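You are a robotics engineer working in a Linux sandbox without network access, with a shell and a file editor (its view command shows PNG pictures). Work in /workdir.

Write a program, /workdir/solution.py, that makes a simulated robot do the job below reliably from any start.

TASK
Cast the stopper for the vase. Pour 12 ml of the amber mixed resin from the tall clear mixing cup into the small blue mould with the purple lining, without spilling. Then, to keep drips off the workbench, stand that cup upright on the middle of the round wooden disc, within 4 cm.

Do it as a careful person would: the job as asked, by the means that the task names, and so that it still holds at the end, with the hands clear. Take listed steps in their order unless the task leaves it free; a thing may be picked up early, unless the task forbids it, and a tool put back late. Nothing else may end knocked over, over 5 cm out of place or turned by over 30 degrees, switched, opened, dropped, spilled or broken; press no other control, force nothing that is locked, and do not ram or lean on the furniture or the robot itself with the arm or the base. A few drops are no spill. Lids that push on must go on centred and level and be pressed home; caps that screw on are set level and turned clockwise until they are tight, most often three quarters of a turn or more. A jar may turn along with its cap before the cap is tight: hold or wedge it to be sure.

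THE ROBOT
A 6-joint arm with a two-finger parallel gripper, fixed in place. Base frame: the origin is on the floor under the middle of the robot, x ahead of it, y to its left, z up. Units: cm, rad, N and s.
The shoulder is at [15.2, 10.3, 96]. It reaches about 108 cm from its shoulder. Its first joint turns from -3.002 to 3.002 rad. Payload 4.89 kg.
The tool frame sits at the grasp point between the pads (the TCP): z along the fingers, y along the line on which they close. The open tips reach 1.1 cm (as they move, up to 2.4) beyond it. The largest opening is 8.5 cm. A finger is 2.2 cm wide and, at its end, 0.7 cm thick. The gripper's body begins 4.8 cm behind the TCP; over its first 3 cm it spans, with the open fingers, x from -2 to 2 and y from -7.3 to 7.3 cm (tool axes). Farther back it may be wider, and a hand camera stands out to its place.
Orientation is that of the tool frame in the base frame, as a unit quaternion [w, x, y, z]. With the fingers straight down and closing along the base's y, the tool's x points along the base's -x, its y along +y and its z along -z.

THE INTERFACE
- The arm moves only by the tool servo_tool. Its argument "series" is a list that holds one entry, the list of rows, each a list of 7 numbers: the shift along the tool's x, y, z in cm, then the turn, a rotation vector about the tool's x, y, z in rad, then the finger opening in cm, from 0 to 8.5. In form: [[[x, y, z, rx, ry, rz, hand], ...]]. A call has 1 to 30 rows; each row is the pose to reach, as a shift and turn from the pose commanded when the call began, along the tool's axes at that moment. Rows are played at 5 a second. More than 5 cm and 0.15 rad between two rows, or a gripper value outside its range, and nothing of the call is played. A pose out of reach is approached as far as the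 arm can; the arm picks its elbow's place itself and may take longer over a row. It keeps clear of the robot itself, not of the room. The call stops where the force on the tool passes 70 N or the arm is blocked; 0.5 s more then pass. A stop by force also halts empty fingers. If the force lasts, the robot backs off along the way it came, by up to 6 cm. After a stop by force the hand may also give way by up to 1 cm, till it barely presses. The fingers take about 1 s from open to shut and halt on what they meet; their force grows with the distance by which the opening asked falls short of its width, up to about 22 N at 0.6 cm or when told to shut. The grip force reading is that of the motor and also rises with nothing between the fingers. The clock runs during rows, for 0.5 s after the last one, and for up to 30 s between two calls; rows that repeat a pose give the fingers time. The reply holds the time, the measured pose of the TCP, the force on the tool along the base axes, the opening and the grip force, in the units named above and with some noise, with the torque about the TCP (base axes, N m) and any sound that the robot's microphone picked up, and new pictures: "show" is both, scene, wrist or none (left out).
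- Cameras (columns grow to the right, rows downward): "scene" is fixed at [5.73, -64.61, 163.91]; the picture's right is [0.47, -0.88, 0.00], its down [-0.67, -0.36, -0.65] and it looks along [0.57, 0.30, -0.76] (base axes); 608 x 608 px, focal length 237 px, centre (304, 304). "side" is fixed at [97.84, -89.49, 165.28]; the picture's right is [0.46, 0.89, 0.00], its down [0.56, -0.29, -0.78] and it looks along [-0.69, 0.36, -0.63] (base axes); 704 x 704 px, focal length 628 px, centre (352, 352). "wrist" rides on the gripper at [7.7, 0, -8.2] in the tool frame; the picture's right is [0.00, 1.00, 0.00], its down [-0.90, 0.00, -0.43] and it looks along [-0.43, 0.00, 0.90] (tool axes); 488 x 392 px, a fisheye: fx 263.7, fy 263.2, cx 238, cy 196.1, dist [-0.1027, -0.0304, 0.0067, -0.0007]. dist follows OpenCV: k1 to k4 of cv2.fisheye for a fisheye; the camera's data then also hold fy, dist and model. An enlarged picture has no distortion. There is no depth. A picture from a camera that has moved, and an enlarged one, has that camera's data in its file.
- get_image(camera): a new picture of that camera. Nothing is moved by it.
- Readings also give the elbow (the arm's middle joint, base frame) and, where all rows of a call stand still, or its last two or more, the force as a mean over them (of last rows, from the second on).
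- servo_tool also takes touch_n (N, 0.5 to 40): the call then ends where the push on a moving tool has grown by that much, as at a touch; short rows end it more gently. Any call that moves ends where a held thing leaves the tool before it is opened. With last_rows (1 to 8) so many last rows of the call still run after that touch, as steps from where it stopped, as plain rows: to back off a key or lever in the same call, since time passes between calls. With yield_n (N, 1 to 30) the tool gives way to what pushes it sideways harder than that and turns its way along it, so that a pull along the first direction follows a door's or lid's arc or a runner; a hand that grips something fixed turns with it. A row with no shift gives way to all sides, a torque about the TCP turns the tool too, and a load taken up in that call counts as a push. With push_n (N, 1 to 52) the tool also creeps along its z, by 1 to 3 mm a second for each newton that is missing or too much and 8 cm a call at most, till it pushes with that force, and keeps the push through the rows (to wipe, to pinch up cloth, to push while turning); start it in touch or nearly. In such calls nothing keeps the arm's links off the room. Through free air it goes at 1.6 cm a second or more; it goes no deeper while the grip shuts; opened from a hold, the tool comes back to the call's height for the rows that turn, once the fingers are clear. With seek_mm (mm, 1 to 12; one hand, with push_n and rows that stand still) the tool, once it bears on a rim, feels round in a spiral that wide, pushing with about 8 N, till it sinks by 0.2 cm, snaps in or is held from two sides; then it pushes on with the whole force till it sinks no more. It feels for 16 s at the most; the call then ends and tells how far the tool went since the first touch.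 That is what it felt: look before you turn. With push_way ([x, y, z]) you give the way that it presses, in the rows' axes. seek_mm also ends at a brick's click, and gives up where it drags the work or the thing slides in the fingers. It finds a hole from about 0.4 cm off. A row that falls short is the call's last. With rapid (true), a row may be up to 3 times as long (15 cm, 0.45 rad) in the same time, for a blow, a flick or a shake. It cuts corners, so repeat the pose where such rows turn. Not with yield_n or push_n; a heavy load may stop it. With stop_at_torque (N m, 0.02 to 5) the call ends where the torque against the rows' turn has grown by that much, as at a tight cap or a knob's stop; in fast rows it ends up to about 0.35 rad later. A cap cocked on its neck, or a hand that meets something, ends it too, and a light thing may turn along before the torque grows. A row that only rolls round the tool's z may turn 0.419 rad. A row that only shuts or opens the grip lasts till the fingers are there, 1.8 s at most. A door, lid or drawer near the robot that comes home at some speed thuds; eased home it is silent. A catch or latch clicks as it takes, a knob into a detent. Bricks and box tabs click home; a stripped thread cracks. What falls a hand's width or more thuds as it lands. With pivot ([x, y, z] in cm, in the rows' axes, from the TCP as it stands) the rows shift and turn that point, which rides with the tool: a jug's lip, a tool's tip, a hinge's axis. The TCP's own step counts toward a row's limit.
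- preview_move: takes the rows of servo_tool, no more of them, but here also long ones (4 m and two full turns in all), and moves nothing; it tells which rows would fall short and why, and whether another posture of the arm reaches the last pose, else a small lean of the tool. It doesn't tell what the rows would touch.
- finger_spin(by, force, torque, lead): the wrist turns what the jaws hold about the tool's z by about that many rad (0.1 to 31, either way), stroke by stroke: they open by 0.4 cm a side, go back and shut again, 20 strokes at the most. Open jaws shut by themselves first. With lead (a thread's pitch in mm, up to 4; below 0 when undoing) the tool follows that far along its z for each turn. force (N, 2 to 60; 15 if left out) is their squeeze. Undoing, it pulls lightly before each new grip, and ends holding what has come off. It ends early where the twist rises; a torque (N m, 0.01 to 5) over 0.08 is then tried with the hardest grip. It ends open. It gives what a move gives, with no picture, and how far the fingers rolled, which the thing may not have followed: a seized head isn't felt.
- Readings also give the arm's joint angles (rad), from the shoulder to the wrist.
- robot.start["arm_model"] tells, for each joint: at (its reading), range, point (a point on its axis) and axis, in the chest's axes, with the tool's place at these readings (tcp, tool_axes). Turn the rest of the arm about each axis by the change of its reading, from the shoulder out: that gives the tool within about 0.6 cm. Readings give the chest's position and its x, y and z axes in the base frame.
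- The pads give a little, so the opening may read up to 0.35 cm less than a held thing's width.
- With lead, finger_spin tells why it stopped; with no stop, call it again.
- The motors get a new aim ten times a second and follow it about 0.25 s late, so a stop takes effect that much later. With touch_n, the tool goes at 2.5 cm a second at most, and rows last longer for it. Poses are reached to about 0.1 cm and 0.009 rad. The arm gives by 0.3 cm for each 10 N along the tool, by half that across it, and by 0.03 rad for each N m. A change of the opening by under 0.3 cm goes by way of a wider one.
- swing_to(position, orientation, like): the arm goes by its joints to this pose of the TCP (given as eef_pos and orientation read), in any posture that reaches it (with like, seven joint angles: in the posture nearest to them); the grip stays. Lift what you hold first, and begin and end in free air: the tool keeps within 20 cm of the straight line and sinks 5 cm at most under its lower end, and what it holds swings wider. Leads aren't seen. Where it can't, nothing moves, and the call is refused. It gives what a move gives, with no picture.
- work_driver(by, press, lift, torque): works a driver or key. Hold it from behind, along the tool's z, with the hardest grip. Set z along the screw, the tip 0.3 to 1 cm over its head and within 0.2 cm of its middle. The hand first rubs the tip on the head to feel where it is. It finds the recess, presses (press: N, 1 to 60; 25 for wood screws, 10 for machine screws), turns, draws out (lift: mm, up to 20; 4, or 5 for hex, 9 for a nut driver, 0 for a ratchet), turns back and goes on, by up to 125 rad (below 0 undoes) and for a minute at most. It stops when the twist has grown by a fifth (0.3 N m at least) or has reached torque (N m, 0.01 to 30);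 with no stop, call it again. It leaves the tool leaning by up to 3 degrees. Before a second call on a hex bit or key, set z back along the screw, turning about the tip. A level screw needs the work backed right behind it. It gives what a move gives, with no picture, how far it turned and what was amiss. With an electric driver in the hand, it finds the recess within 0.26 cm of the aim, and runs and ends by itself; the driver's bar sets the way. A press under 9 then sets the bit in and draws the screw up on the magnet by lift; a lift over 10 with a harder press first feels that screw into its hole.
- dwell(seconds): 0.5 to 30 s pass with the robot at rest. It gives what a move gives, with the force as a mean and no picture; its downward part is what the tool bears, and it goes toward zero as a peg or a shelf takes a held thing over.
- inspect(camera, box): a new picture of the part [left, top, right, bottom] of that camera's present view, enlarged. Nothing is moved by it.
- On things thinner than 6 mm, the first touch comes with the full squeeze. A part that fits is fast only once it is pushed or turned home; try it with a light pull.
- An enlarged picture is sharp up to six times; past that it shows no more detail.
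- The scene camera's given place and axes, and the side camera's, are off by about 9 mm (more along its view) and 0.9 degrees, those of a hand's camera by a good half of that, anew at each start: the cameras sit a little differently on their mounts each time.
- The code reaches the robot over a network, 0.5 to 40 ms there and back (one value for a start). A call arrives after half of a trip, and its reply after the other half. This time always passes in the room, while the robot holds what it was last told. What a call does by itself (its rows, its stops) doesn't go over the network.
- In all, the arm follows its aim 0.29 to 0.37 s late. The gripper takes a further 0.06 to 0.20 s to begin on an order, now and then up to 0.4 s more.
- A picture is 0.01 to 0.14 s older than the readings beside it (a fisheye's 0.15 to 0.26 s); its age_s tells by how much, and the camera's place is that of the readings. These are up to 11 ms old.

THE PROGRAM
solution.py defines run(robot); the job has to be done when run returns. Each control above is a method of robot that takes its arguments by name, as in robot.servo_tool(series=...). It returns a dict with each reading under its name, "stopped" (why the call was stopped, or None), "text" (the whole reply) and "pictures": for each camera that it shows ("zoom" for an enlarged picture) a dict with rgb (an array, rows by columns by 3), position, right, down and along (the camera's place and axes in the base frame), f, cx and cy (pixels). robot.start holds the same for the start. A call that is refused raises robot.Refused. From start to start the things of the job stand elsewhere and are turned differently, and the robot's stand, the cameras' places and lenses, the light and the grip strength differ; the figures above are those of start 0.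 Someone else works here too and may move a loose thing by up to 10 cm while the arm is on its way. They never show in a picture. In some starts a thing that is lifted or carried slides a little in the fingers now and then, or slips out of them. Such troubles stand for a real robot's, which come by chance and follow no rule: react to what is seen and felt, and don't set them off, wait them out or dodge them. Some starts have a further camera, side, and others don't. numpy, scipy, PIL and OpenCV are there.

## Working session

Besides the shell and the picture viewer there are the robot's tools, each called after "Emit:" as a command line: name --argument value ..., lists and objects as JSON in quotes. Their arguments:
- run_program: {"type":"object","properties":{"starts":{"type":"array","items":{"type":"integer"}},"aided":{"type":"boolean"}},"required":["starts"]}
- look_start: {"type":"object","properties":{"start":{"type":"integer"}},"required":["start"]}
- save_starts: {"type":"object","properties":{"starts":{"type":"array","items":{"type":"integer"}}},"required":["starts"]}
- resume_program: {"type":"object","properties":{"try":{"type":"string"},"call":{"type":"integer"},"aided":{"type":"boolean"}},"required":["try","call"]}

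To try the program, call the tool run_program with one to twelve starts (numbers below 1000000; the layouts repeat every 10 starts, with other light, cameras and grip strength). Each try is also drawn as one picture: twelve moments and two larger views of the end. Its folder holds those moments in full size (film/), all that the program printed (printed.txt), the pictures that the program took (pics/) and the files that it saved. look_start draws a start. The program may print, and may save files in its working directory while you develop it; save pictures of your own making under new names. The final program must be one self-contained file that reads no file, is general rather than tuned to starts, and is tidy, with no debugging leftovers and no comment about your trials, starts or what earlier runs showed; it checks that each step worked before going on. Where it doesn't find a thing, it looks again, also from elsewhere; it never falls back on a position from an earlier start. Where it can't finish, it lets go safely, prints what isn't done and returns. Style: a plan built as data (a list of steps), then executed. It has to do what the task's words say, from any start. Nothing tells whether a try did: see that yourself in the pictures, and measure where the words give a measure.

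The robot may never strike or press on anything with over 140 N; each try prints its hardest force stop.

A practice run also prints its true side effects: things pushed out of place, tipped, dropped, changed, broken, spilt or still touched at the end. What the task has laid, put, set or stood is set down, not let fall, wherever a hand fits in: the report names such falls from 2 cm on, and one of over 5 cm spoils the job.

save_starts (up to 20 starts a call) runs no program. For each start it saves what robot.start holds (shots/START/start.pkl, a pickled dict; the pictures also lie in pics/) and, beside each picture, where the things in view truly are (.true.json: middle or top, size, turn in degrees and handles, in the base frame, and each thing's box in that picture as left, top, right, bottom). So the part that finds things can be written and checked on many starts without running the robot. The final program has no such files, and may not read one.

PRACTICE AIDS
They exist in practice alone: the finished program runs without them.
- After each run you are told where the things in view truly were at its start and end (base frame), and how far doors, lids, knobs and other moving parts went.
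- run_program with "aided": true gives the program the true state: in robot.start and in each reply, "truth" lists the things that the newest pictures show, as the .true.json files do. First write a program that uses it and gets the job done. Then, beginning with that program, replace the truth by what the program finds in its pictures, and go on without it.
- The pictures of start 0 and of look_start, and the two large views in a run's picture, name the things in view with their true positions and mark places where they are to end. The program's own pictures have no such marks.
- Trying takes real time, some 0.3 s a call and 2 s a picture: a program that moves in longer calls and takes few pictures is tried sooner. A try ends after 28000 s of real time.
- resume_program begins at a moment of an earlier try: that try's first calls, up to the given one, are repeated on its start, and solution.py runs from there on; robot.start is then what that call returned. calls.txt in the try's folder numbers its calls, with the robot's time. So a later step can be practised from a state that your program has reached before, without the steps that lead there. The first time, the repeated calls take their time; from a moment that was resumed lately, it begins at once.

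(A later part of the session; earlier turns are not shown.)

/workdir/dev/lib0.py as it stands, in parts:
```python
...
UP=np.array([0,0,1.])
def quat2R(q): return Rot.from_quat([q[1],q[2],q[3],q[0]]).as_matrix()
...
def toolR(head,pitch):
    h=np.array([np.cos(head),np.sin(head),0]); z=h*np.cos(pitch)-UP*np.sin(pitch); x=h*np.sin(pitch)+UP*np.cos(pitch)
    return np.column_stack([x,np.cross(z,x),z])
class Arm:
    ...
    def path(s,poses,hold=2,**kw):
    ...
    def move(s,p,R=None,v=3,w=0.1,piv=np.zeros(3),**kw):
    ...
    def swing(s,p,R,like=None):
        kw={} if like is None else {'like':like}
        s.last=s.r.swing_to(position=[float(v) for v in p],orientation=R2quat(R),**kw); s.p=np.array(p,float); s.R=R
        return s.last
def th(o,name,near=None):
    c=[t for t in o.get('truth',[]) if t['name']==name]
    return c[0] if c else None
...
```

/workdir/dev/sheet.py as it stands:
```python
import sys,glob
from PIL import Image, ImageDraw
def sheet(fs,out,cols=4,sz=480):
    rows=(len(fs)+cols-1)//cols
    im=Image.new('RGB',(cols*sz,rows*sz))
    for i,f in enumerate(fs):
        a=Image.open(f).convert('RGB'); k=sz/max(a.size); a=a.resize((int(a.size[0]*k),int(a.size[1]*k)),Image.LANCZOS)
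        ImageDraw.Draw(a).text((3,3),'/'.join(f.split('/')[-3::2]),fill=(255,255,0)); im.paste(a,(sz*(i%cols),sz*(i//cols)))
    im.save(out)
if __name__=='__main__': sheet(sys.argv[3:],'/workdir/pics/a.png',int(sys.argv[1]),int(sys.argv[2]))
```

View /workdir/pics/a.png

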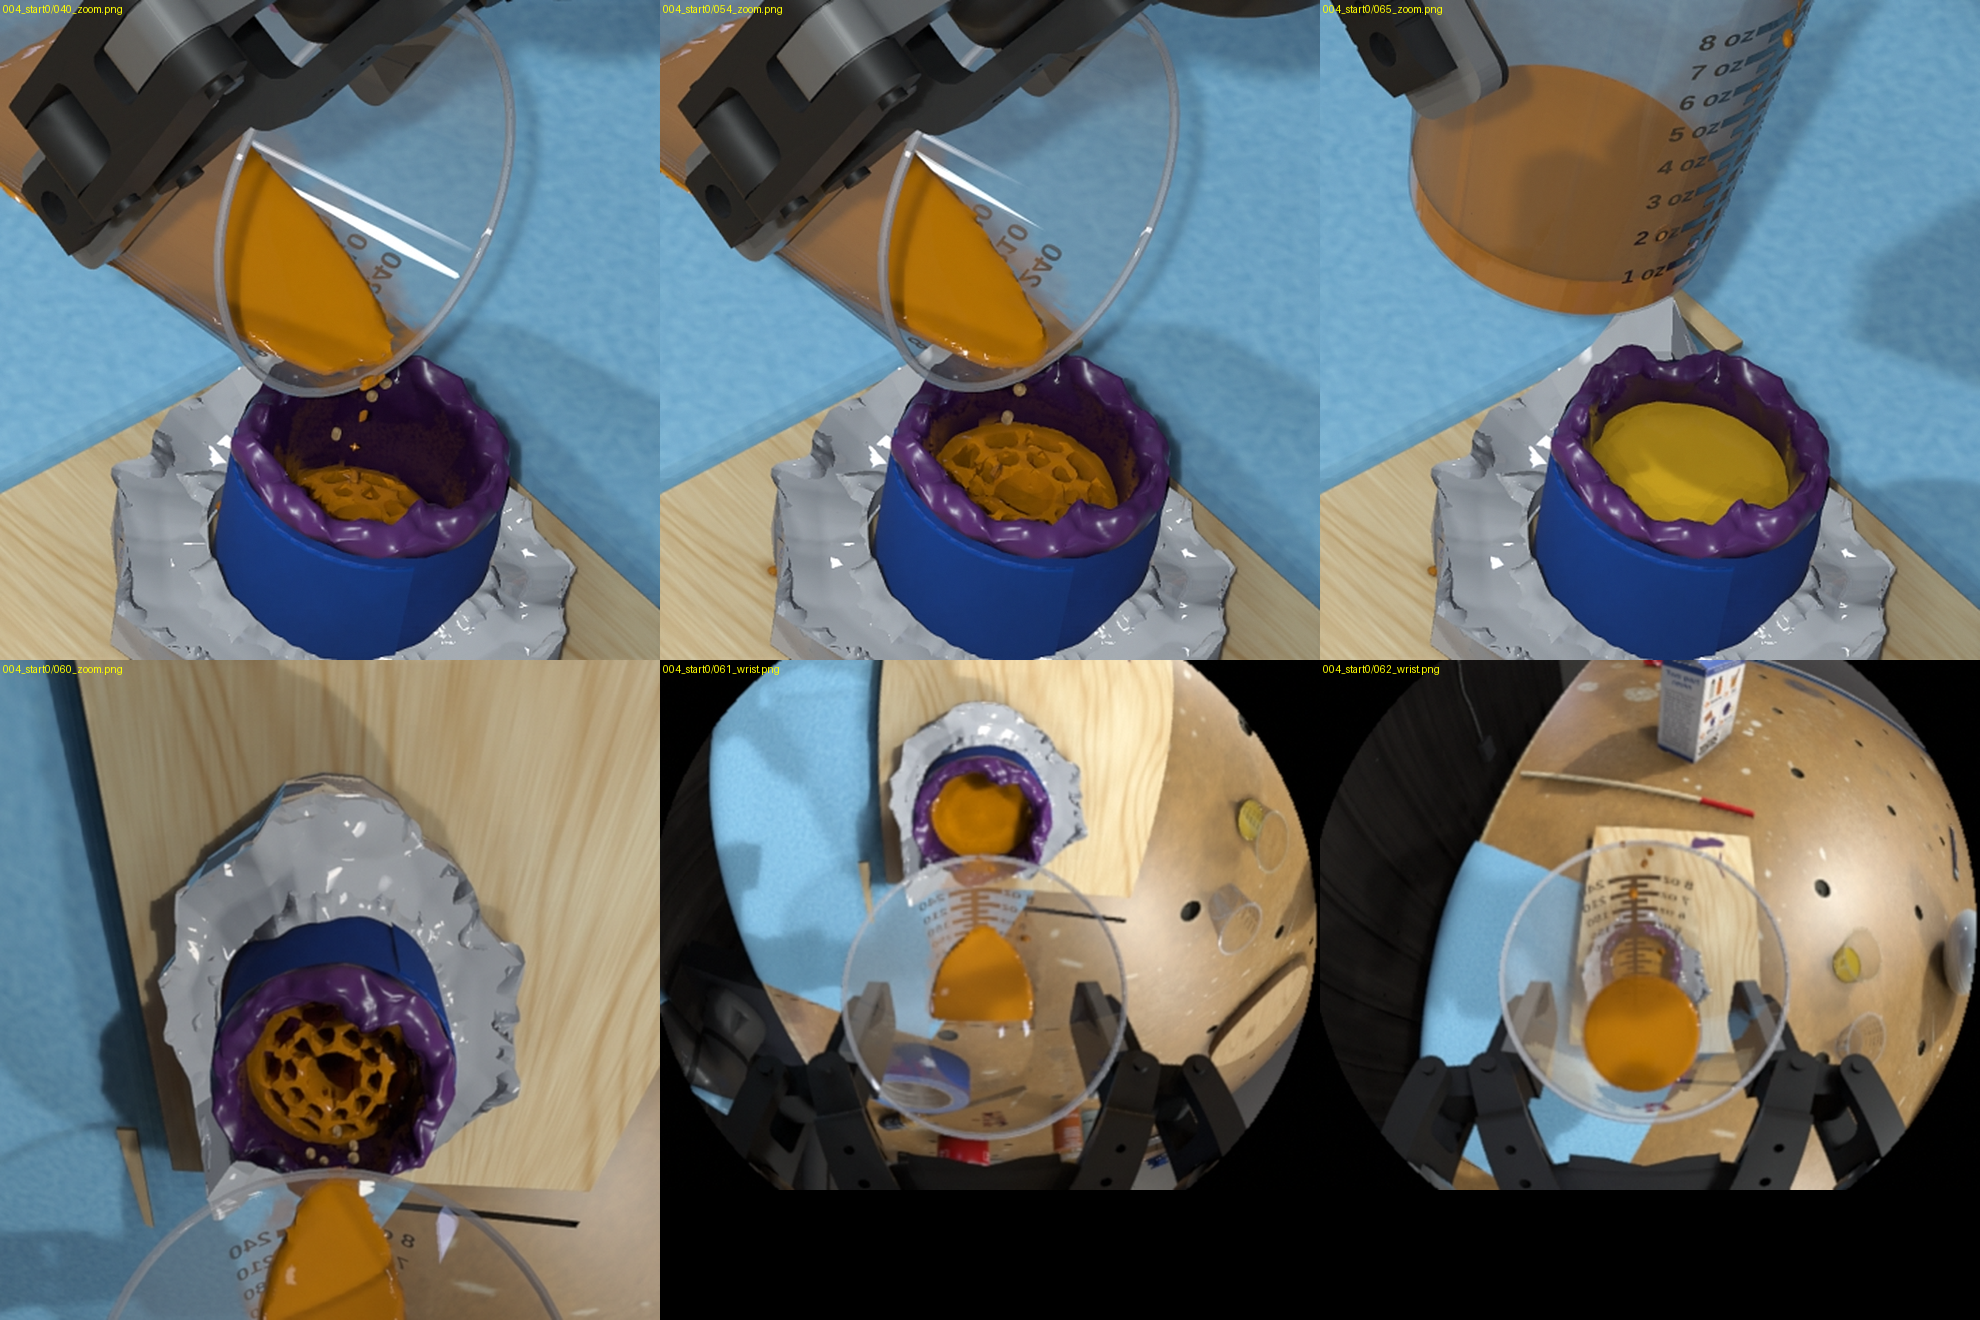

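```bash
cd /workdir; cat > solution.py <<'EOF'
import sys; sys.path.insert(0,'/workdir/dev')
from lib0 import *
CAM=np.array([7.7,0,-8.2])
def run(robot):
    s=robot.start; A=Arm(robot); log=[]
    def rec(tag,o):
        t=th(o,'mixing cup'); 
        log.append((tag,{k:v for k,v in o.items() if k!='text'}))
        rel=None
        if t and 'eef_pos' in o: rel=np.round(quat2R(o['orientation']).T@(np.array(t['centre'])-o['eef_pos']),2)
        print(tag,o.get('clock'),o.get('width'),o.get('finger_force'),t and (t['centre'],t['tilt']),rel,[th(o,n) and th(o,n)['centre'] for n in ('silicone mould','round table top')],o.get('joint angles'))
        return o
    def cen(o,n): return np.array(th(o,n)['centre'])
    def hd(X,psi): return np.arctan2(X[1],X[0]-6)+np.radians(psi)
    def view(X,psi,pitch,hgt,back,tag):
        a=hd(X,psi); R=toolR(a,np.radians(pitch)); h=np.array([np.cos(a),np.sin(a),0])
        C=np.array([X[0],X[1],90+hgt])-h*back
        A.swing(C-R@CAM,R,like=A.last['joint angles'])
        return rec(tag,A.path([(A.p,A.R)],hold=0,show='wrist'))
    rec('start',s)
    try:
        cup=cen(s,'mixing cup'); mould=cen(s,'silicone mould')
        o=view(cup,40,62,45,8,'survey')
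        o=view(cen(o,'silicone mould'),90,75,24,2,'mould')
        o=view(cen(o,'mixing cup'),120,85,32,0,'cupview')
        al=np.radians(45); d=2.3
        cup=cen(o,'mixing cup'); R=toolR(hd(cup,50),al); g=np.array([cup[0],cup[1],99.5-d])
        o=rec('hover',A.move(g+UP*10,R,show='wrist'))
        cup=cen(o,'mixing cup'); g=np.array([cup[0],cup[1],99.5-d])
        A.move(g+UP*10)
        o=rec('low',A.move(g,v=2,show='wrist'))
        A.hand=0
        o=rec('shut',A.path([(A.p,A.R)],hold=1,show='wrist'))
        o=rec('lift',A.move(g+UP*15,v=2,show='wrist'))
        rec('liftz',robot.inspect(camera='wrist',box=[118,152,358,392]))
        a=hd(cup,50); h=np.array([np.cos(a),np.sin(a),0])
        lip=R.T@(h*3.7+UP*d)
        mould=cen(o,'silicone mould')
        a=hd(mould,50); h=np.array([np.cos(a),np.sin(a),0])
        M=np.array([mould[0],mould[1],95.])
        o=rec('near',A.move(M+UP*19.5-h*12,toolR(a,al),v=2,piv=lip,show='wrist'))
        for t,z in ((35,10),(55,6),(62,4)):
            o=rec(f'tilt{t}',A.move(M+UP*z-h*0.6,toolR(a,al+np.radians(t)),v=2,w=0.08,piv=lip,hold=5,show='wrist'))
        rec('tiltz',robot.inspect(camera='wrist',box=[118,132,358,372]))
        o=rec('back',A.move(M+UP*19.5,toolR(a,al),v=2,w=0.08,piv=lip,show='wrist'))
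        D=cen(o,'round table top'); a=hd(D,25); h=np.array([np.cos(a),np.sin(a),0]); D[2]=99.5-d+1.8
        o=rec('discnear',A.move(D+UP*14-h*18,toolR(a,al),v=2,show='wrist'))
        D=cen(o,'round table top'); D[2]=99.5-d+1.8
        o=rec('dischover',A.move(D+UP*14,toolR(a,al),v=2,show='wrist'))
        A.move(D+UP*2,v=2)
        o=rec('down',A.move(D-UP*2,v=0.3,touch_n=3,show='wrist')); print(o['text'])
        A.hand=8.5; A.path([(A.p,A.R)],hold=1)
        o=rec('clear',A.move(A.p+UP*12,v=2,show='wrist'))
    finally:
        pickle.dump(log,open('log.pkl','wb'))
EOF
```

```text
(no output)
```

Emit:
run_program --starts '[20,21,22,23,24,25]' --aided true

```text
start 20: the program ran to its end; ended at 72 s after 25 calls; force stops 0; side effects: none; picture: runs/005_start20/film.png
truly, at the start (base frame, cm): mixing cup middle [24.9, -56.7, 94.7], turned 121.0 degrees; silicone mould middle [50.3, -39.8, 93.1], turned 0.0 degrees; round table top middle [31.2, -82.6, 90.9], turned 44.0 degrees; bottle cap middle [9.5, -57.4, 101.5], turned 40.0 degrees; bottle cap middle [5.6, -62.8, 101.5], turned 40.0 degrees; hardener bottle middle [9.5, -57.4, 96.0], turned 40.0 degrees; screwdriver middle [11.4, -39.9, 91.5], turned -40.0 degrees; masking tape middle [21.7, -37.0, 91.7], turned 10.0 degrees; resin bottle middle [5.6, -62.8, 96.0], turned 40.0 degrees; sheathing tape middle [-9.9, -44.8, 93.0], turned 58.0 degrees; putty scrap middle [15.0, -62.9, 90.1], turned 0.0 degrees; stirring stick middle [7.0, -77.0, 90.1], turned 0.0 degrees
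truly, at the end (base frame, cm): mixing cup middle [31.2, -82.6, 96.5], turned 95.0 degrees; silicone mould middle [50.3, -39.8, 93.1], turned 0.0 degrees; round table top middle [31.2, -82.6, 90.9], turned 44.0 degrees; putty plug middle [54.4, -77.1, 100.7], turned 0.0 degrees; vase middle [54.4, -77.1, 96.0], turned 0.0 degrees; stirring stick middle [7.0, -77.0, 90.1], turned 0.0 degrees; putty scrap middle [15.0, -62.9, 90.1], turned 0.0 degrees; bottle cap middle [5.6, -62.8, 101.5], turned 40.0 degrees; bottle cap middle [9.5, -57.4, 101.5], turned 40.0 degrees; measuring cup middle [46.4, -57.5, 91.6], turned 20.0 degrees; resin bottle middle [5.6, -62.8, 96.0], turned 40.0 degrees; hardener bottle middle [9.5, -57.4, 96.0], turned 40.0 degrees; measuring cup middle [53.2, -56.9, 91.6], turned 150.0 degrees
truly, parts that move: resin box lid turns from 0 (shut) to 170 (open) degrees: 36.5 at the start, 36.5 to 36.5 on the way, 36.5 at the end
.8, -56.7, 109.7], 0) [-1.81  0.01  1.78] [[50.3, -39.8, 93.1], [31.2, -82.6, 90.9]] [-1.782, 0.026, 0.0, 1.824, 2.014, 0.801, 1.805]
liftz None None None ([24.8, -56.7, 109.7], 0) None [[50.3, -39.8, 93.1], [31.2, -82.6, 90.9]] None
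near 34.6 6.87 19.4 ([34.8, -42.0, 109.7], 0) [-1.76  0.01  1.76] [[50.3, -39.8, 93.1], [31.2, -82.6, 90.9]] [-1.604, -0.103, 0.0, 1.859, 1.58, 0.803, 1.323]
tilt35 38.7 6.87 19.6 ([44.0, -40.7, 103.1], 35) [-1.78  0.02  1.86] [[50.3, -39.8, 93.1], [31.2, -82.6, 90.9]] [-1.112, 0.106, 0.0, 1.717, 1.878, 1.405, 1.89]
tilt55 41.8 6.87 19.9 ([43.7, -40.7, 101.3], 55) [-1.81 -0.04  1.85] [[50.3, -39.8, 93.1], [31.2, -82.6, 90.9]] [-0.965, 0.237, 0.0, 1.588, 1.744, 1.726, 2.04]
tilt62 44.2 6.87 19.3 ([43.8, -40.7, 100.0], 62) [-1.77 -0.04  1.84] [[50.3, -39.8, 93.1], [31.2, -82.6, 90.9]] [-0.918, 0.293, 0.0, 1.557, 1.7, 1.829, 2.101]
tiltz None None None ([43.8, -40.7, 100.0], 62) None [[50.3, -39.8, 93.1], [31.2, -82.6, 90.9]] None
back 49.5 6.87 19.9 ([46.7, -40.3, 109.6], 0) [-1.8   0.    1.83] [[50.3, -39.8, 93.1], [31.2, -82.6, 90.9]] [-1.34, -0.019, 0.0, 1.848, 1.915, 0.791, 1.696]
discnear 57.4 6.87 19.5 ([19.2, -69.2, 110.4], 0) [-1.81 -0.    1.81] [[50.3, -39.8, 93.1], [31.2, -82.6, 90.9]] [-1.78, 0.218, 0.0, 1.676, 2.421, 0.958, 2.368]
dischover 61.4 6.87 19.5 ([31.2, -82.7, 110.5], 0) [-1.73  0.02  1.84] [[50.3, -39.8, 93.1], [31.2, -82.6, 90.9]] [-1.567, 0.585, 0.0, 1.171, 2.393, 1.077, 2.578]
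STOP stopped in row 12: the force on the tool changed by as much as was asked; the commanded pose now lies on the row's line, as far along as the tool got
down 67.3 6.9 19.4 ([31.2, -82.6, 96.6], 0) [-1.77 -0.01  1.77] [[50.3, -39.8, 93.1], [31.2, -82.6, 90.9]] [-1.567, 0.698, 0.0, 1.358, 2.695, 1.077, 2.578]
clock: 67.3
eef_pos: [31.18, -82.61, 99.1]
orientation: [0.154, 0.844, -0.376, 0.351]
contact_force: [0.0, 0.0, -0.3]
moment: [0.01, 0.0, -0.04]
width: 6.9
finger_force: 19.4
joint angles: [-1.567, 0.698, 0.0, 1.358, 2.695, 1.077, 2.578]
elbow: [6.8, -27.15, 128.79]
joints allow a turn about the tool's z of: [0.349, -5.585]
chest position: [-0.01, 0.0, 96.01]
chest axes: [[1.0, 0.0, 0.0], [0.0, 1.0, 0.0], [0.0, 0.0, 1.0]]
stopped in row 12: the force on the tool changed by as much as was asked; the commanded pose now lies on the row's line, as far along as the tool got
clear 71.7 8.52 0.2 ([31.2, -82.6, 96.5], 0) [-10.35   0.08  10.28] [[50.3, -39.8, 93.1], [31.2, -82.6, 90.9]] [-1.566, 0.595, 0.0, 1.206, 2.44, 1.077, 2.578]

start 21: the program ran to its end; ended at 65 s after 25 calls; force stops 0; side effects: none; picture: runs/005_start21/film.png
truly, at the start (base frame, cm): mixing cup middle [28.3, -53.0, 94.7], turned -17.0 degrees; silicone mould middle [45.3, -39.8, 93.1], turned 0.0 degrees; round table top middle [24.7, -79.9, 90.9], turned -26.0 degrees; bottle cap middle [4.5, -57.4, 101.5], turned 40.0 degrees; bottle cap middle [0.6, -62.8, 101.5], turned 40.0 degrees; hardener bottle middle [4.5, -57.4, 96.0], turned 40.0 degrees; masking tape middle [16.7, -37.0, 91.7], turned 10.0 degrees; resin bottle middle [0.6, -62.8, 96.0], turned 40.0 degrees; screwdriver middle [6.4, -39.9, 91.5], turned -40.0 degrees; putty scrap middle [10.0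, -62.9, 90.1], turned 0.0 degrees; sheathing tape middle [-14.9, -44.8, 93.0], turned 58.0 degrees; wood splint middle [38.4, -34.3, 90.2], turned 4.0 degrees; measuring cup middle [41.4, -57.5, 91.6], turned 20.0 degrees; crumpled cling film middle [44.8, -39.8, 91.8]; paper towel middle [39.6, -30.6, 89.6], its own corners [[23.3, -38.5, 90.0], [48.6, -46.2, 90.0], [55.9, -22.3, 89.9], [30.8, -19.3, 82.8]], 95% lying open
truly, at the end (base frame, cm): mixing cup middle [24.8, -80.0, 96.5], turned -52.0 degrees; silicone mould middle [45.3, -39.8, 93.1], turned 0.0 degrees; round table top middle [24.7, -79.9, 90.9], turned -26.0 degrees; putty plug middle [49.5, -77.1, 100.7], turned 0.0 degrees; vase middle [49.5, -77.1, 96.0], turned 0.0 degrees; putty scrap middle [10.0, -62.9, 90.1], turned 0.0 degrees; bottle cap middle [0.6, -62.8, 101.5], turned 40.0 degrees; stirring stick middle [2.0, -77.0, 90.1], turned 0.0 degrees; bottle cap middle [4.5, -57.4, 101.5], turned 40.0 degrees; resin bottle middle [0.6, -62.8, 96.0], turned 40.0 degrees; hardener bottle middle [4.5, -57.4, 96.0], turned 40.0 degrees; measuring cup middle [41.4, -57.5, 91.6], turned 20.0 degrees; measuring cup middle [48.2, -56.9, 91.6], turned 150.0 degrees
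truly, parts that move: resin box lid turns from 0 (shut) to 170 (open) degrees: 36.5 at the start, 36.5 to 36.5 on the way, 36.5 at the end
.4, -53.1, 109.5], 0) [-1.79 -0.06  2.02] [[45.3, -39.8, 93.1], [24.7, -79.9, 90.9]] [-1.73, -0.026, 0.0, 1.871, 1.986, 0.796, 1.772]
liftz None None None ([28.4, -53.1, 109.5], 0) None [[45.3, -39.8, 93.1], [24.7, -79.9, 90.9]] None
near 28.3 6.67 25.8 ([29.8, -41.1, 109.5], 0) [-1.79 -0.06  1.97] [[45.3, -39.8, 93.1], [24.7, -79.9, 90.9]] [-1.731, -0.176, 0.0, 1.904, 1.491, 0.817, 1.232]
tilt35 32.4 6.67 26.4 ([39.0, -40.3, 103.0], 35) [-1.78 -0.02  1.98] [[45.3, -39.8, 93.1], [24.7, -79.9, 90.9]] [-1.201, 0.019, 0.0, 1.806, 1.876, 1.4, 1.866]
tilt55 35.5 6.67 25.7 ([38.7, -40.3, 101.0], 55) [-1.79 -0.01  1.98] [[45.3, -39.8, 93.1], [24.7, -79.9, 90.9]] [-1.038, 0.15, 0.0, 1.698, 1.775, 1.728, 2.03]
tilt62 37.7 6.67 26.0 ([38.6, -40.3, 99.8], 62) [-1.83  0.03  2.02] [[45.3, -39.8, 93.1], [24.7, -79.9, 90.9]] [-0.99, 0.209, 0.0, 1.665, 1.726, 1.829, 2.091]
tiltz None None None ([38.6, -40.3, 99.8], 62) None [[45.3, -39.8, 93.1], [24.7, -79.9, 90.9]] None
back 43.0 6.67 26.5 ([41.8, -40.1, 109.5], 0) [-1.86 -0.01  2.05] [[45.3, -39.8, 93.1], [24.7, -79.9, 90.9]] [-1.449, -0.11, 0.0, 1.922, 1.855, 0.787, 1.634]
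discnear 50.6 6.67 26.5 ([13.7, -65.8, 110.3], 0) [-1.8  -0.07  1.99] [[45.3, -39.8, 93.1], [24.7, -79.9, 90.9]] [-1.887, 0.115, 0.0, 1.791, 2.41, 0.942, 2.327]
dischover 54.5 6.67 25.9 ([24.8, -79.9, 110.3], 0) [-1.83 -0.11  1.99] [[45.3, -39.8, 93.1], [24.7, -79.9, 90.9]] [-1.651, 0.475, 0.0, 1.344, 2.452, 1.068, 2.562]
STOP stopped in row 12: the force on the tool changed by as much as was asked; the commanded pose now lies on the row's line, as far along as the tool got
down 60.2 6.67 25.9 ([24.8, -80.0, 96.5], 0) [-1.85 -0.04  2.04] [[45.3, -39.8, 93.1], [24.7, -79.9, 90.9]] [-1.651, 0.604, 0.0, 1.52, 2.759, 1.068, 2.562]
clock: 60.2
eef_pos: [24.68, -79.91, 99.25]
orientation: [0.168, 0.831, -0.403, 0.345]
contact_force: [0.1, 0.6, 0.0]
moment: [-0.04, -0.01, 0.0]
width: 6.67
finger_force: 25.9
joint angles: [-1.651, 0.604, 0.0, 1.52, 2.759, 1.068, 2.562]
elbow: [5.1, -24.25, 131.06]
joints allow a turn about the tool's z of: [0.349, -5.585]
chest position: [-0.01, -0.02, 96.0]
chest axes: [[1.0, 0.0, 0.0], [0.0, 1.0, 0.0], [0.0, 0.0, 1.0]]
stopped in row 12: the force on the tool changed by as much as was asked; the commanded pose now lies on the row's line, as far along as the tool got
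clear 64.6 8.53 0.1 ([24.8, -80.0, 96.5], 0) [-10.32  -0.08  10.53] [[45.3, -39.8, 93.1], [24.7, -79.9, 90.9]] [-1.651, 0.487, 0.0, 1.372, 2.494, 1.068, 2.56]

start 22: the program ran to its end; ended at 68 s after 25 calls; force stops 0; side effects: mixing cup broken; picture: runs/005_start22/film.png
truly, at the start (base frame, cm): mixing cup middle [73.1, 29.3, 94.7], turned -40.0 degrees; silicone mould middle [44.7, 45.4, 93.1], turned 90.0 degrees; round table top middle [98.7, 12.0, 90.9], turned 144.0 degrees; bottle cap middle [62.4, 4.6, 101.5], turned 130.0 degrees; bottle cap middle [67.8, 0.7, 101.5], turned 130.0 degrees; screwdriver middle [44.9, 6.4, 91.5], turned 50.0 degrees; sheathing tape middle [49.8, -14.9, 93.0], turned 148.0 degrees; hardener bottle middle [62.4, 4.6, 96.0], turned 130.0 degrees; resin bottle middle [67.8, 0.7, 96.0], turned 130.0 degrees; masking tape middle [42.0, 16.8, 91.7], turned 100.0 degrees; stirring stick middle [82.0, 2.0, 90.1], turned 90.0 degrees
truly, at the end (base frame, cm): mixing cup middle [99.1, 12.2, 96.5], turned -77.0 degrees; silicone mould middle [44.7, 45.4, 93.1], turned 90.0 degrees; round table top middle [98.7, 12.0, 90.9], turned 144.0 degrees; stirring stick middle [82.0, 2.0, 90.1], turned 90.0 degrees; bottle cap middle [67.8, 0.7, 101.5], turned 130.0 degrees; resin bottle middle [67.8, 0.7, 96.0], turned 130.0 degrees; bottle cap middle [62.4, 4.6, 101.5], turned 130.0 degrees; hardener bottle middle [62.4, 4.6, 96.0], turned 130.0 degrees; putty plug middle [82.0, 49.5, 100.7], turned 90.0 degrees; vase middle [82.0, 49.5, 96.0], turned 90.0 degrees; mixing cup middle [92.0, -29.0, 94.7], turned 130.0 degrees
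truly, parts that move: resin box lid turns from 0 (shut) to 170 (open) degrees: 36.5 at the start, 36.5 to 36.5 on the way, 36.5 at the end
2.419, 0.824, 1.95]
lift 24.2 6.37 34.5 ([73.1, 29.5, 109.5], 0) [-1.8  -0.04  2.06] [[44.7, 45.4, 93.1], [98.7, 12.0, 90.9]] [-0.007, 0.346, 0.0, 1.464, 2.08, 0.826, 1.957]
liftz None None None ([73.1, 29.5, 109.5], 0) None [[44.7, 45.4, 93.1], [98.7, 12.0, 90.9]] None
near 29.5 6.19 35.9 ([47.2, 30.2, 109.5], 1) [-1.76 -0.04  2.13] [[44.7, 45.4, 93.1], [98.7, 12.0, 90.9]] [-0.007, -0.105, 0.0, 1.861, 1.588, 0.801, 1.33]
tilt35 33.6 6.19 35.7 ([45.7, 39.2, 102.8], 36) [-1.76 -0.02  2.16] [[44.7, 45.4, 93.1], [98.7, 12.0, 90.9]] [0.483, 0.105, 0.0, 1.717, 1.881, 1.4, 1.892]
tilt55 36.6 6.19 36.0 ([45.8, 38.9, 100.9], 56) [-1.66  0.04  2.15] [[44.7, 45.4, 93.1], [98.7, 12.0, 90.9]] [0.634, 0.237, 0.0, 1.59, 1.749, 1.728, 2.044]
tilt62 38.9 6.19 36.0 ([45.8, 38.9, 99.7], 63) [-1.71  0.01  2.12] [[44.7, 45.4, 93.1], [98.7, 12.0, 90.9]] [0.681, 0.297, 0.0, 1.553, 1.702, 1.833, 2.107]
tiltz None None None ([45.8, 38.9, 99.7], 63) None [[44.7, 45.4, 93.1], [98.7, 12.0, 90.9]] None
back 44.2 6.19 36.0 ([45.3, 42.1, 109.5], 1) [-1.68  0.03  2.17] [[44.7, 45.4, 93.1], [98.7, 12.0, 90.9]] [0.257, -0.019, 0.0, 1.85, 1.923, 0.789, 1.698]
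discnear 54.3 6.19 36.0 ([83.7, 2.5, 110.3], 1) [-1.73  0.01  2.09] [[44.7, 45.4, 93.1], [98.7, 12.0, 90.9]] [-0.319, 0.38, 0.0, 1.464, 2.409, 0.993, 2.426]
dischover 58.2 6.12 33.2 ([99.2, 12.3, 110.5], 1) [-1.36 -0.    2.13] [[44.7, 45.4, 93.1], [98.7, 12.0, 90.9]] [-0.136, 0.787, 0.0, 0.833, 2.271, 1.1, 2.601]
STOP stopped in row 13: the force on the tool changed by as much as was asked; the commanded pose now lies on the row's line, as far along as the tool got
down 64.1 6.12 33.1 ([99.2, 12.2, 96.6], 1) [-1.37  0.07  2.07] [[44.7, 45.4, 93.1], [98.7, 12.0, 90.9]] [-0.136, 0.867, 0.0, 1.052, 2.573, 1.098, 2.602]
clock: 64.1
eef_pos: [98.74, 12.0, 99.03]
orientation: [-0.106, 0.887, 0.259, 0.368]
contact_force: [-0.4, -0.1, 1.1]
moment: [0.05, -0.04, 0.01]
width: 6.12
finger_force: 33.1
joint angles: [-0.136, 0.867, 0.0, 1.052, 2.573, 1.098, 2.602]
elbow: [38.19, -3.59, 123.48]
joints allow a turn about the tool's z of: [0.349, -5.585]
chest position: [-0.01, -0.0, 96.0]
chest axes: [[1.0, 0.0, 0.0], [0.0, 1.0, 0.0], [0.0, 0.0, 1.0]]
stopped in row 13: the force on the tool changed by as much as was asked; the commanded pose now lies on the row's line, as far along as the tool got
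clear 68.4 8.53 0.1 ([99.1, 12.2, 96.5], 0) [-9.92 -0.03 10.6 ] [[44.7, 45.4, 93.1], [98.7, 12.0, 90.9]] [-0.136, 0.791, 0.0, 0.88, 2.321, 1.098, 2.601]

start 23: the program ran to its end; ended at 67 s after 25 calls; force stops 0; side effects: none; picture: runs/005_start23/film.png
truly, at the start (base frame, cm): mixing cup middle [25.5, -59.0, 94.7], turned -7.0 degrees; silicone mould middle [45.3, -39.8, 93.1], turned 0.0 degrees; round table top middle [25.7, -88.4, 90.9], turned 123.0 degrees; paper towel middle [39.6, -30.6, 89.6], its own corners [[23.3, -38.5, 90.0], [48.6, -46.2, 90.0], [55.9, -22.3, 89.9], [30.8, -19.3, 82.8]], 95% lying open; wood splint middle [38.4, -34.3, 90.2], turned 4.0 degrees; crumpled cling film middle [44.8, -39.8, 91.8]; plywood offcut middle [49.1, -41.5, 90.6], turned 4.0 degrees; resin box lid middle [72.9, -42.4, 104.2], turned to 36.5 degrees (shut 0.0, open 170.0); taped dowel middle [63.2, -36.2, 90.3], turned -97.0 degrees
truly, at the end (base frame, cm): mixing cup middle [25.8, -88.6, 96.5], turned -37.0 degrees; silicone mould middle [45.3, -39.8, 93.1], turned 0.0 degrees; round table top middle [25.7, -88.4, 90.9], turned 123.0 degrees; putty plug middle [49.5, -77.1, 100.7], turned 0.0 degrees; vase middle [49.5, -77.1, 96.0], turned 0.0 degrees; stirring stick middle [2.0, -77.0, 90.1], turned 0.0 degrees; putty scrap middle [10.0, -62.9, 90.1], turned 0.0 degrees; bottle cap middle [0.6, -62.8, 101.5], turned 40.0 degrees; bottle cap middle [4.5, -57.4, 101.5], turned 40.0 degrees; resin bottle middle [0.6, -62.8, 96.0], turned 40.0 degrees; measuring cup middle [41.4, -57.5, 91.6], turned 20.0 degrees; hardener bottle middle [4.5, -57.4, 96.0], turned 40.0 degrees; measuring cup middle [48.2, -56.9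, 91.6], turned 150.0 degrees
truly, parts that move: resin box lid turns from 0 (shut) to 170 (open) degrees: 36.5 at the start, 36.5 to 36.5 on the way, 36.5 at the end
09.6], 0) [-1.77  0.08  1.92] [[45.3, -39.8, 93.1], [25.7, -88.4, 90.9]] [-1.758, 0.086, 0.0, 1.766, 2.037, 0.806, 1.838]
liftz None None None ([25.6, -59.1, 109.6], 0) None [[45.3, -39.8, 93.1], [25.7, -88.4, 90.9]] None
near 29.5 6.67 22.9 ([29.8, -41.0, 109.6], 0) [-1.73 -0.03  1.92] [[45.3, -39.8, 93.1], [25.7, -88.4, 90.9]] [-1.735, -0.183, 0.0, 1.911, 1.494, 0.813, 1.23]
tilt35 33.6 6.73 22.6 ([39.0, -40.4, 103.1], 35) [-1.74  0.05  1.89] [[45.3, -39.8, 93.1], [25.7, -88.4, 90.9]] [-1.201, 0.017, 0.0, 1.808, 1.88, 1.401, 1.862]
tilt55 36.7 6.73 22.6 ([38.6, -40.4, 101.2], 55) [-1.77  0.03  1.91] [[45.3, -39.8, 93.1], [25.7, -88.4, 90.9]] [-1.04, 0.15, 0.0, 1.696, 1.772, 1.73, 2.025]
tilt62 39.1 6.73 22.9 ([38.7, -40.4, 99.9], 62) [-1.72  0.03  1.95] [[45.3, -39.8, 93.1], [25.7, -88.4, 90.9]] [-0.99, 0.208, 0.0, 1.667, 1.733, 1.833, 2.091]
tiltz None None None ([38.7, -40.4, 99.9], 62) None [[45.3, -39.8, 93.1], [25.7, -88.4, 90.9]] None
back 44.4 6.7 22.8 ([41.7, -40.1, 109.6], 0) [-1.76  0.02  1.91] [[45.3, -39.8, 93.1], [25.7, -88.4, 90.9]] [-1.45, -0.11, 0.0, 1.923, 1.854, 0.784, 1.628]
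discnear 52.9 6.69 22.9 ([14.8, -74.2, 110.4], 0) [-1.78  0.01  1.91] [[45.3, -39.8, 93.1], [25.7, -88.4, 90.9]] [-1.822, 0.312, 0.0, 1.559, 2.428, 0.979, 2.409]
dischover 56.8 6.69 22.2 ([25.8, -88.5, 110.3], 0) [-1.78 -0.04  1.94] [[45.3, -39.8, 93.1], [25.7, -88.4, 90.9]] [-1.627, 0.698, 0.0, 0.991, 2.34, 1.091, 2.595]
STOP stopped in row 12: the force on the tool changed by as much as was asked; the commanded pose now lies on the row's line, as far along as the tool got
down 62.7 6.72 22.8 ([25.8, -88.6, 96.5], 0) [-1.74  0.01  1.98] [[45.3, -39.8, 93.1], [25.7, -88.4, 90.9]] [-1.627, 0.794, 0.0, 1.187, 2.632, 1.091, 2.595]
clock: 62.7
eef_pos: [25.7, -88.45, 99.13]
orientation: [0.17, 0.829, -0.408, 0.344]
contact_force: [-0.1, -0.4, 1.0]
moment: [-0.01, 0.01, 0.01]
width: 6.72
finger_force: 22.8
joint angles: [-1.627, 0.794, 0.0, 1.187, 2.632, 1.091, 2.595]
elbow: [4.92, -30.24, 125.89]
joints allow a turn about the tool's z of: [0.349, -5.585]
chest position: [0.0, -0.01, 96.01]
chest axes: [[1.0, 0.0, 0.0], [0.0, 1.0, 0.0], [0.0, 0.0, 1.0]]
stopped in row 12: the force on the tool changed by as much as was asked; the commanded pose now lies on the row's line, as far along as the tool got
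clear 67.2 8.49 0.0 ([25.8, -88.6, 96.5], 0) [-1.021e+01 -1.000e-02  1.037e+01] [[45.3, -39.8, 93.1], [25.7, -88.4, 90.9]] [-1.627, 0.707, 0.0, 1.025, 2.382, 1.091, 2.595]

start 24: the program crashed; ended at 0 s after 1 calls; force stops 0; side effects: none; picture: runs/005_start24/film.png
truly, at the start (base frame, cm): mixing cup middle [21.7, -59.2, 94.7], turned -106.0 degrees; silicone mould middle [45.3, -39.8, 93.1], turned 0.0 degrees; round table top middle [26.9, -80.5, 90.9], turned -54.0 degrees; bottle cap middle [0.6, -62.8, 101.5], turned 40.0 degrees; mixing cup middle [-29.0, -87.0, 94.7], turned 40.0 degrees; resin bottle middle [0.6, -62.8, 96.0], turned 40.0 degrees; bottle cap middle [4.5, -57.4, 101.5], turned 40.0 degrees; stirring stick middle [2.0, -77.0, 90.1], turned 0.0 degrees; mixing cup middle [-40.0, -82.0, 94.7], turned 70.0 degrees; hardener bottle middle [4.5, -57.4, 96.0], turned 40.0 degrees; sheathing tape middle [-14.9, -44.8, 93.0], turned 58.0 degrees; putty scrap middle [10.0, -62.9, 90.1], turned 0.0 degrees; pot lid middle [-44.0, -55.0, 95.9], turned 0.0 degrees; stick tin middle [-50.0, -72.0, 93.4], turned 0.0 degrees; bead pot middle [-44.0, -55.0, 93.1], turned 0.0 degrees
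truly, at the end (base frame, cm): mixing cup middle [21.7, -59.2, 94.7], turned -106.0 degrees; silicone mould middle [45.3, -39.8, 93.1], turned 0.0 degrees; round table top middle [26.9, -80.5, 90.9], turned -54.0 degrees; bottle cap middle [0.6, -62.8, 101.5], turned 40.0 degrees; mixing cup middle [-29.0, -87.0, 94.7], turned 40.0 degrees; resin bottle middle [0.6, -62.8, 96.0], turned 40.0 degrees; bottle cap middle [4.5, -57.4, 101.5], turned 40.0 degrees; stirring stick middle [2.0, -77.0, 90.1], turned 0.0 degrees; mixing cup middle [-40.0, -82.0, 94.7], turned 70.0 degrees; hardener bottle middle [4.5, -57.4, 96.0], turned 40.0 degrees; sheathing tape middle [-14.9, -44.8, 93.0], turned 58.0 degrees; putty scrap middle [10.0, -62.9, 90.1], turned 0.0 degrees; pot lid middle [-44.0, -55.0, 95.9], turned 0.0 degrees; stick tin middle [-50.0, -72.0, 93.4], turned 0.0 degrees; bead pot middle [-44.0, -55.0, 93.1], turned 0.0 degrees
start 0.0 8.53 0.2 ([21.7, -59.2, 94.7], 0) [-38.53  16.53  21.3 ] [[45.3, -39.8, 93.1], [26.9, -80.5, 90.9]] [-2.033, 0.874, 0.0, 0.25, 1.124, 1.571, -2.033]
Traceback (most recent call last):
  File "solution.py", line 23, in run
    o=view(cup,40,62,45,8,'survey')
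  File "solution.py", line 18, in view
    A.swing(C-R@CAM,R,like=A.last['joint angles'])
    ~~~~~~~^^^^^^^^^^^^^^^^^^^^^^^^^^^^^^^^^^^^^^^
  File "/workdir/dev/lib0.py", line 47, in swing
    s.last=s.r.swing_to(position=[float(v) for v in p],orientation=R2quat(R),**kw); s.p=np.array(p,float); s.R=R
           ~~~~~~~~~~~~^^^^^^^^^^^^^^^^^^^^^^^^^^^^^^^^^^^^^^^^^^^^^^^^^^^^^^^^^^^
Refused: it found no way there; nothing moved

start 25: the program ran to its end; ended at 69 s after 25 calls; force stops 0; side effects: none; picture: runs/005_start25/film.png
truly, at the start (base frame, cm): mixing cup middle [64.1, 28.1, 94.7], turned -116.0 degrees; silicone mould middle [44.7, 45.4, 93.1], turned 90.0 degrees; round table top middle [95.2, 10.7, 90.9], turned -172.0 degrees; sheathing tape middle [49.8, -14.9, 93.0], turned 148.0 degrees; screwdriver middle [44.9, 6.4, 91.5], turned 50.0 degrees; bottle cap middle [62.4, 4.6, 101.5], turned 130.0 degrees; bottle cap middle [67.8, 0.7, 101.5], turned 130.0 degrees
truly, at the end (base frame, cm): mixing cup middle [95.4, 11.0, 96.5], turned -154.0 degrees; silicone mould middle [44.7, 45.4, 93.1], turned 90.0 degrees; round table top middle [95.2, 10.7, 90.9], turned -172.0 degrees; stirring stick middle [82.0, 2.0, 90.1], turned 90.0 degrees; bottle cap middle [67.8, 0.7, 101.5], turned 130.0 degrees; resin bottle middle [67.8, 0.7, 96.0], turned 130.0 degrees; bottle cap middle [62.4, 4.6, 101.5], turned 130.0 degrees; hardener bottle middle [62.4, 4.6, 96.0], turned 130.0 degrees; putty plug middle [82.0, 49.5, 100.7], turned 90.0 degrees; mixing cup middle [92.0, -29.0, 94.7], turned 130.0 degrees; vase middle [82.0, 49.5, 96.0], turned 90.0 degrees
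truly, parts that move: resin box lid turns from 0 (shut) to 170 (open) degrees: 36.5 at the start, 36.5 to 36.5 on the way, 36.5 at the end
805, 1.868]
lift 25.3 6.76 19.4 ([64.2, 28.4, 109.8], 2) [-1.47 -0.04  1.85] [[44.7, 45.4, 93.1], [95.2, 10.7, 90.9]] [-0.037, 0.143, 0.0, 1.712, 2.066, 0.803, 1.869]
liftz None None None ([64.2, 28.4, 109.8], 2) None [[44.7, 45.4, 93.1], [95.2, 10.7, 90.9]] None
near 29.3 6.76 19.4 ([47.3, 30.1, 109.8], 2) [-1.53  0.02  1.84] [[44.7, 45.4, 93.1], [95.2, 10.7, 90.9]] [-0.01, -0.103, 0.0, 1.861, 1.587, 0.799, 1.325]
tilt35 33.4 6.76 19.8 ([45.8, 39.4, 103.2], 37) [-1.52  0.03  1.82] [[44.7, 45.4, 93.1], [95.2, 10.7, 90.9]] [0.485, 0.106, 0.0, 1.716, 1.881, 1.405, 1.894]
tilt55 36.6 6.76 19.5 ([45.8, 39.1, 101.2], 57) [-1.46  0.05  1.82] [[44.7, 45.4, 93.1], [95.2, 10.7, 90.9]] [0.634, 0.237, 0.0, 1.59, 1.749, 1.73, 2.046]
tilt62 38.9 6.76 20.0 ([45.8, 39.2, 99.9], 64) [-1.46  0.06  1.85] [[44.7, 45.4, 93.1], [95.2, 10.7, 90.9]] [0.679, 0.295, 0.0, 1.557, 1.705, 1.829, 2.107]
tiltz None None None ([45.8, 39.2, 99.9], 64) None [[44.7, 45.4, 93.1], [95.2, 10.7, 90.9]] None
back 44.3 6.76 19.8 ([45.3, 42.0, 109.9], 2) [-1.42  0.06  1.83] [[44.7, 45.4, 93.1], [95.2, 10.7, 90.9]] [0.253, -0.021, 0.0, 1.854, 1.923, 0.785, 1.698]
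discnear 54.1 6.46 21.7 ([80.6, 1.7, 111.2], 8) [-0.73 -0.03  1.91] [[44.7, 45.4, 93.1], [95.2, 10.7, 90.9]] [-0.358, 0.297, 0.0, 1.574, 2.416, 0.972, 2.396]
dischover 58.1 6.39 20.2 ([96.0, 11.4, 111.4], 10) [-0.36 -0.07  1.89] [[44.7, 45.4, 93.1], [95.2, 10.7, 90.9]] [-0.155, 0.674, 0.0, 1.031, 2.358, 1.094, 2.595]
STOP stopped in row 14: the force on the tool changed by as much as was asked; the commanded pose now lies on the row's line, as far along as the tool got
down 64.3 6.39 20.0 ([96.1, 11.3, 96.9], 10) [-0.43 -0.06  1.88] [[44.7, 45.4, 93.1], [95.2, 10.7, 90.9]] [-0.157, 0.782, 0.0, 1.227, 2.663, 1.093, 2.595]
clock: 64.3
eef_pos: [95.25, 10.71, 98.53]
orientation: [-0.103, 0.888, 0.253, 0.37]
contact_force: [0.3, -0.2, 1.6]
moment: [0.02, -0.06, 0.0]
width: 6.39
finger_force: 20.0
joint angles: [-0.157, 0.782, 0.0, 1.227, 2.663, 1.093, 2.595]
elbow: [35.85, -4.28, 126.01]
joints allow a turn about the tool's z of: [0.349, -5.585]
chest position: [0.02, -0.01, 95.99]
chest axes: [[1.0, 0.0, 0.0], [0.0, 1.0, 0.0], [0.0, 0.0, 1.0]]
stopped in row 14: the force on the tool changed by as much as was asked; the commanded pose now lies on the row's line, as far along as the tool got
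clear 68.8 8.47 0.1 ([95.4, 11.0, 96.5], 0) [-9.74 -0.25 10.13] [[44.7, 45.4, 93.1], [95.2, 10.7, 90.9]] [-0.157, 0.686, 0.0, 1.073, 2.414, 1.093, 2.594]
```

```bash
cd /workdir; for s in 22 25; do head -8 runs/005_start$s/printed.txt | cut -c1-90; done; python3 dev/sheet.py 5 390 $(ls runs/005_start25/pics/*.png | grep -v -E "000_s")
```

```text
start 0.0 8.5 0.0 ([73.1, 29.3, 94.7], 0) [-25.51  32.17  23.81] [[44.7, 45.4, 93.1], [98.
survey 4.5 8.5 0.1 ([73.1, 29.3, 94.7], 0) [-4.1  -0.06 31.16] [[44.7, 45.4, 93.1], [98.7,
mould 7.1 8.5 0.1 ([73.1, 29.3, 94.7], 0) [-26.34   6.21   2.58] [[44.7, 45.4, 93.1], [98.
cupview 10.0 8.5 0.1 ([73.1, 29.3, 94.7], 0) [ 5.37 -0.03 18.99] [[44.7, 45.4, 93.1], [98.
hover 15.2 8.5 0.1 ([73.1, 29.3, 94.7], 0) [-8.84  0.01  8.87] [[44.7, 45.4, 93.1], [98.7,
low 19.1 8.5 0.1 ([73.1, 29.3, 94.7], 0) [-1.78  0.    1.79] [[44.7, 45.4, 93.1], [98.7, 1
shut 20.8 6.59 33.1 ([73.1, 29.4, 94.7], 0) [-1.8  -0.05  2.02] [[44.7, 45.4, 93.1], [98.7
lift 24.2 6.37 34.5 ([73.1, 29.5, 109.5], 0) [-1.8  -0.04  2.06] [[44.7, 45.4, 93.1], [98.
start 0.0 8.49 0.1 ([64.1, 28.1, 94.7], 0) [-27.53  40.85  33.74] [[44.7, 45.4, 93.1], [95
survey 4.9 8.49 0.0 ([64.1, 28.1, 94.7], 0) [-4.160e+00  3.000e-02  3.113e+01] [[44.7, 45.
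mould 7.7 8.49 0.1 ([64.1, 28.1, 94.7], 0) [-20.44  -0.61   4.25] [[44.7, 45.4, 93.1], [95
cupview 10.1 8.49 0.1 ([64.1, 28.1, 94.7], 0) [ 5.310e+00 -1.000e-02  1.899e+01] [[44.7, 4
hover 15.5 8.49 0.0 ([64.1, 28.1, 94.7], 0) [-8.83 -0.01  8.89] [[44.7, 45.4, 93.1], [95.2
low 19.5 8.49 0.0 ([64.1, 28.1, 94.7], 0) [-1.74 -0.04  1.73] [[44.7, 45.4, 93.1], [95.2, 
shut 21.8 6.83 20.8 ([64.2, 28.1, 94.7], 0) [-1.81  0.08  1.88] [[44.7, 45.4, 93.1], [95.2
lift 25.3 6.76 19.4 ([64.2, 28.4, 109.8], 2) [-1.47 -0.04  1.85] [[44.7, 45.4, 93.1], [95.
```

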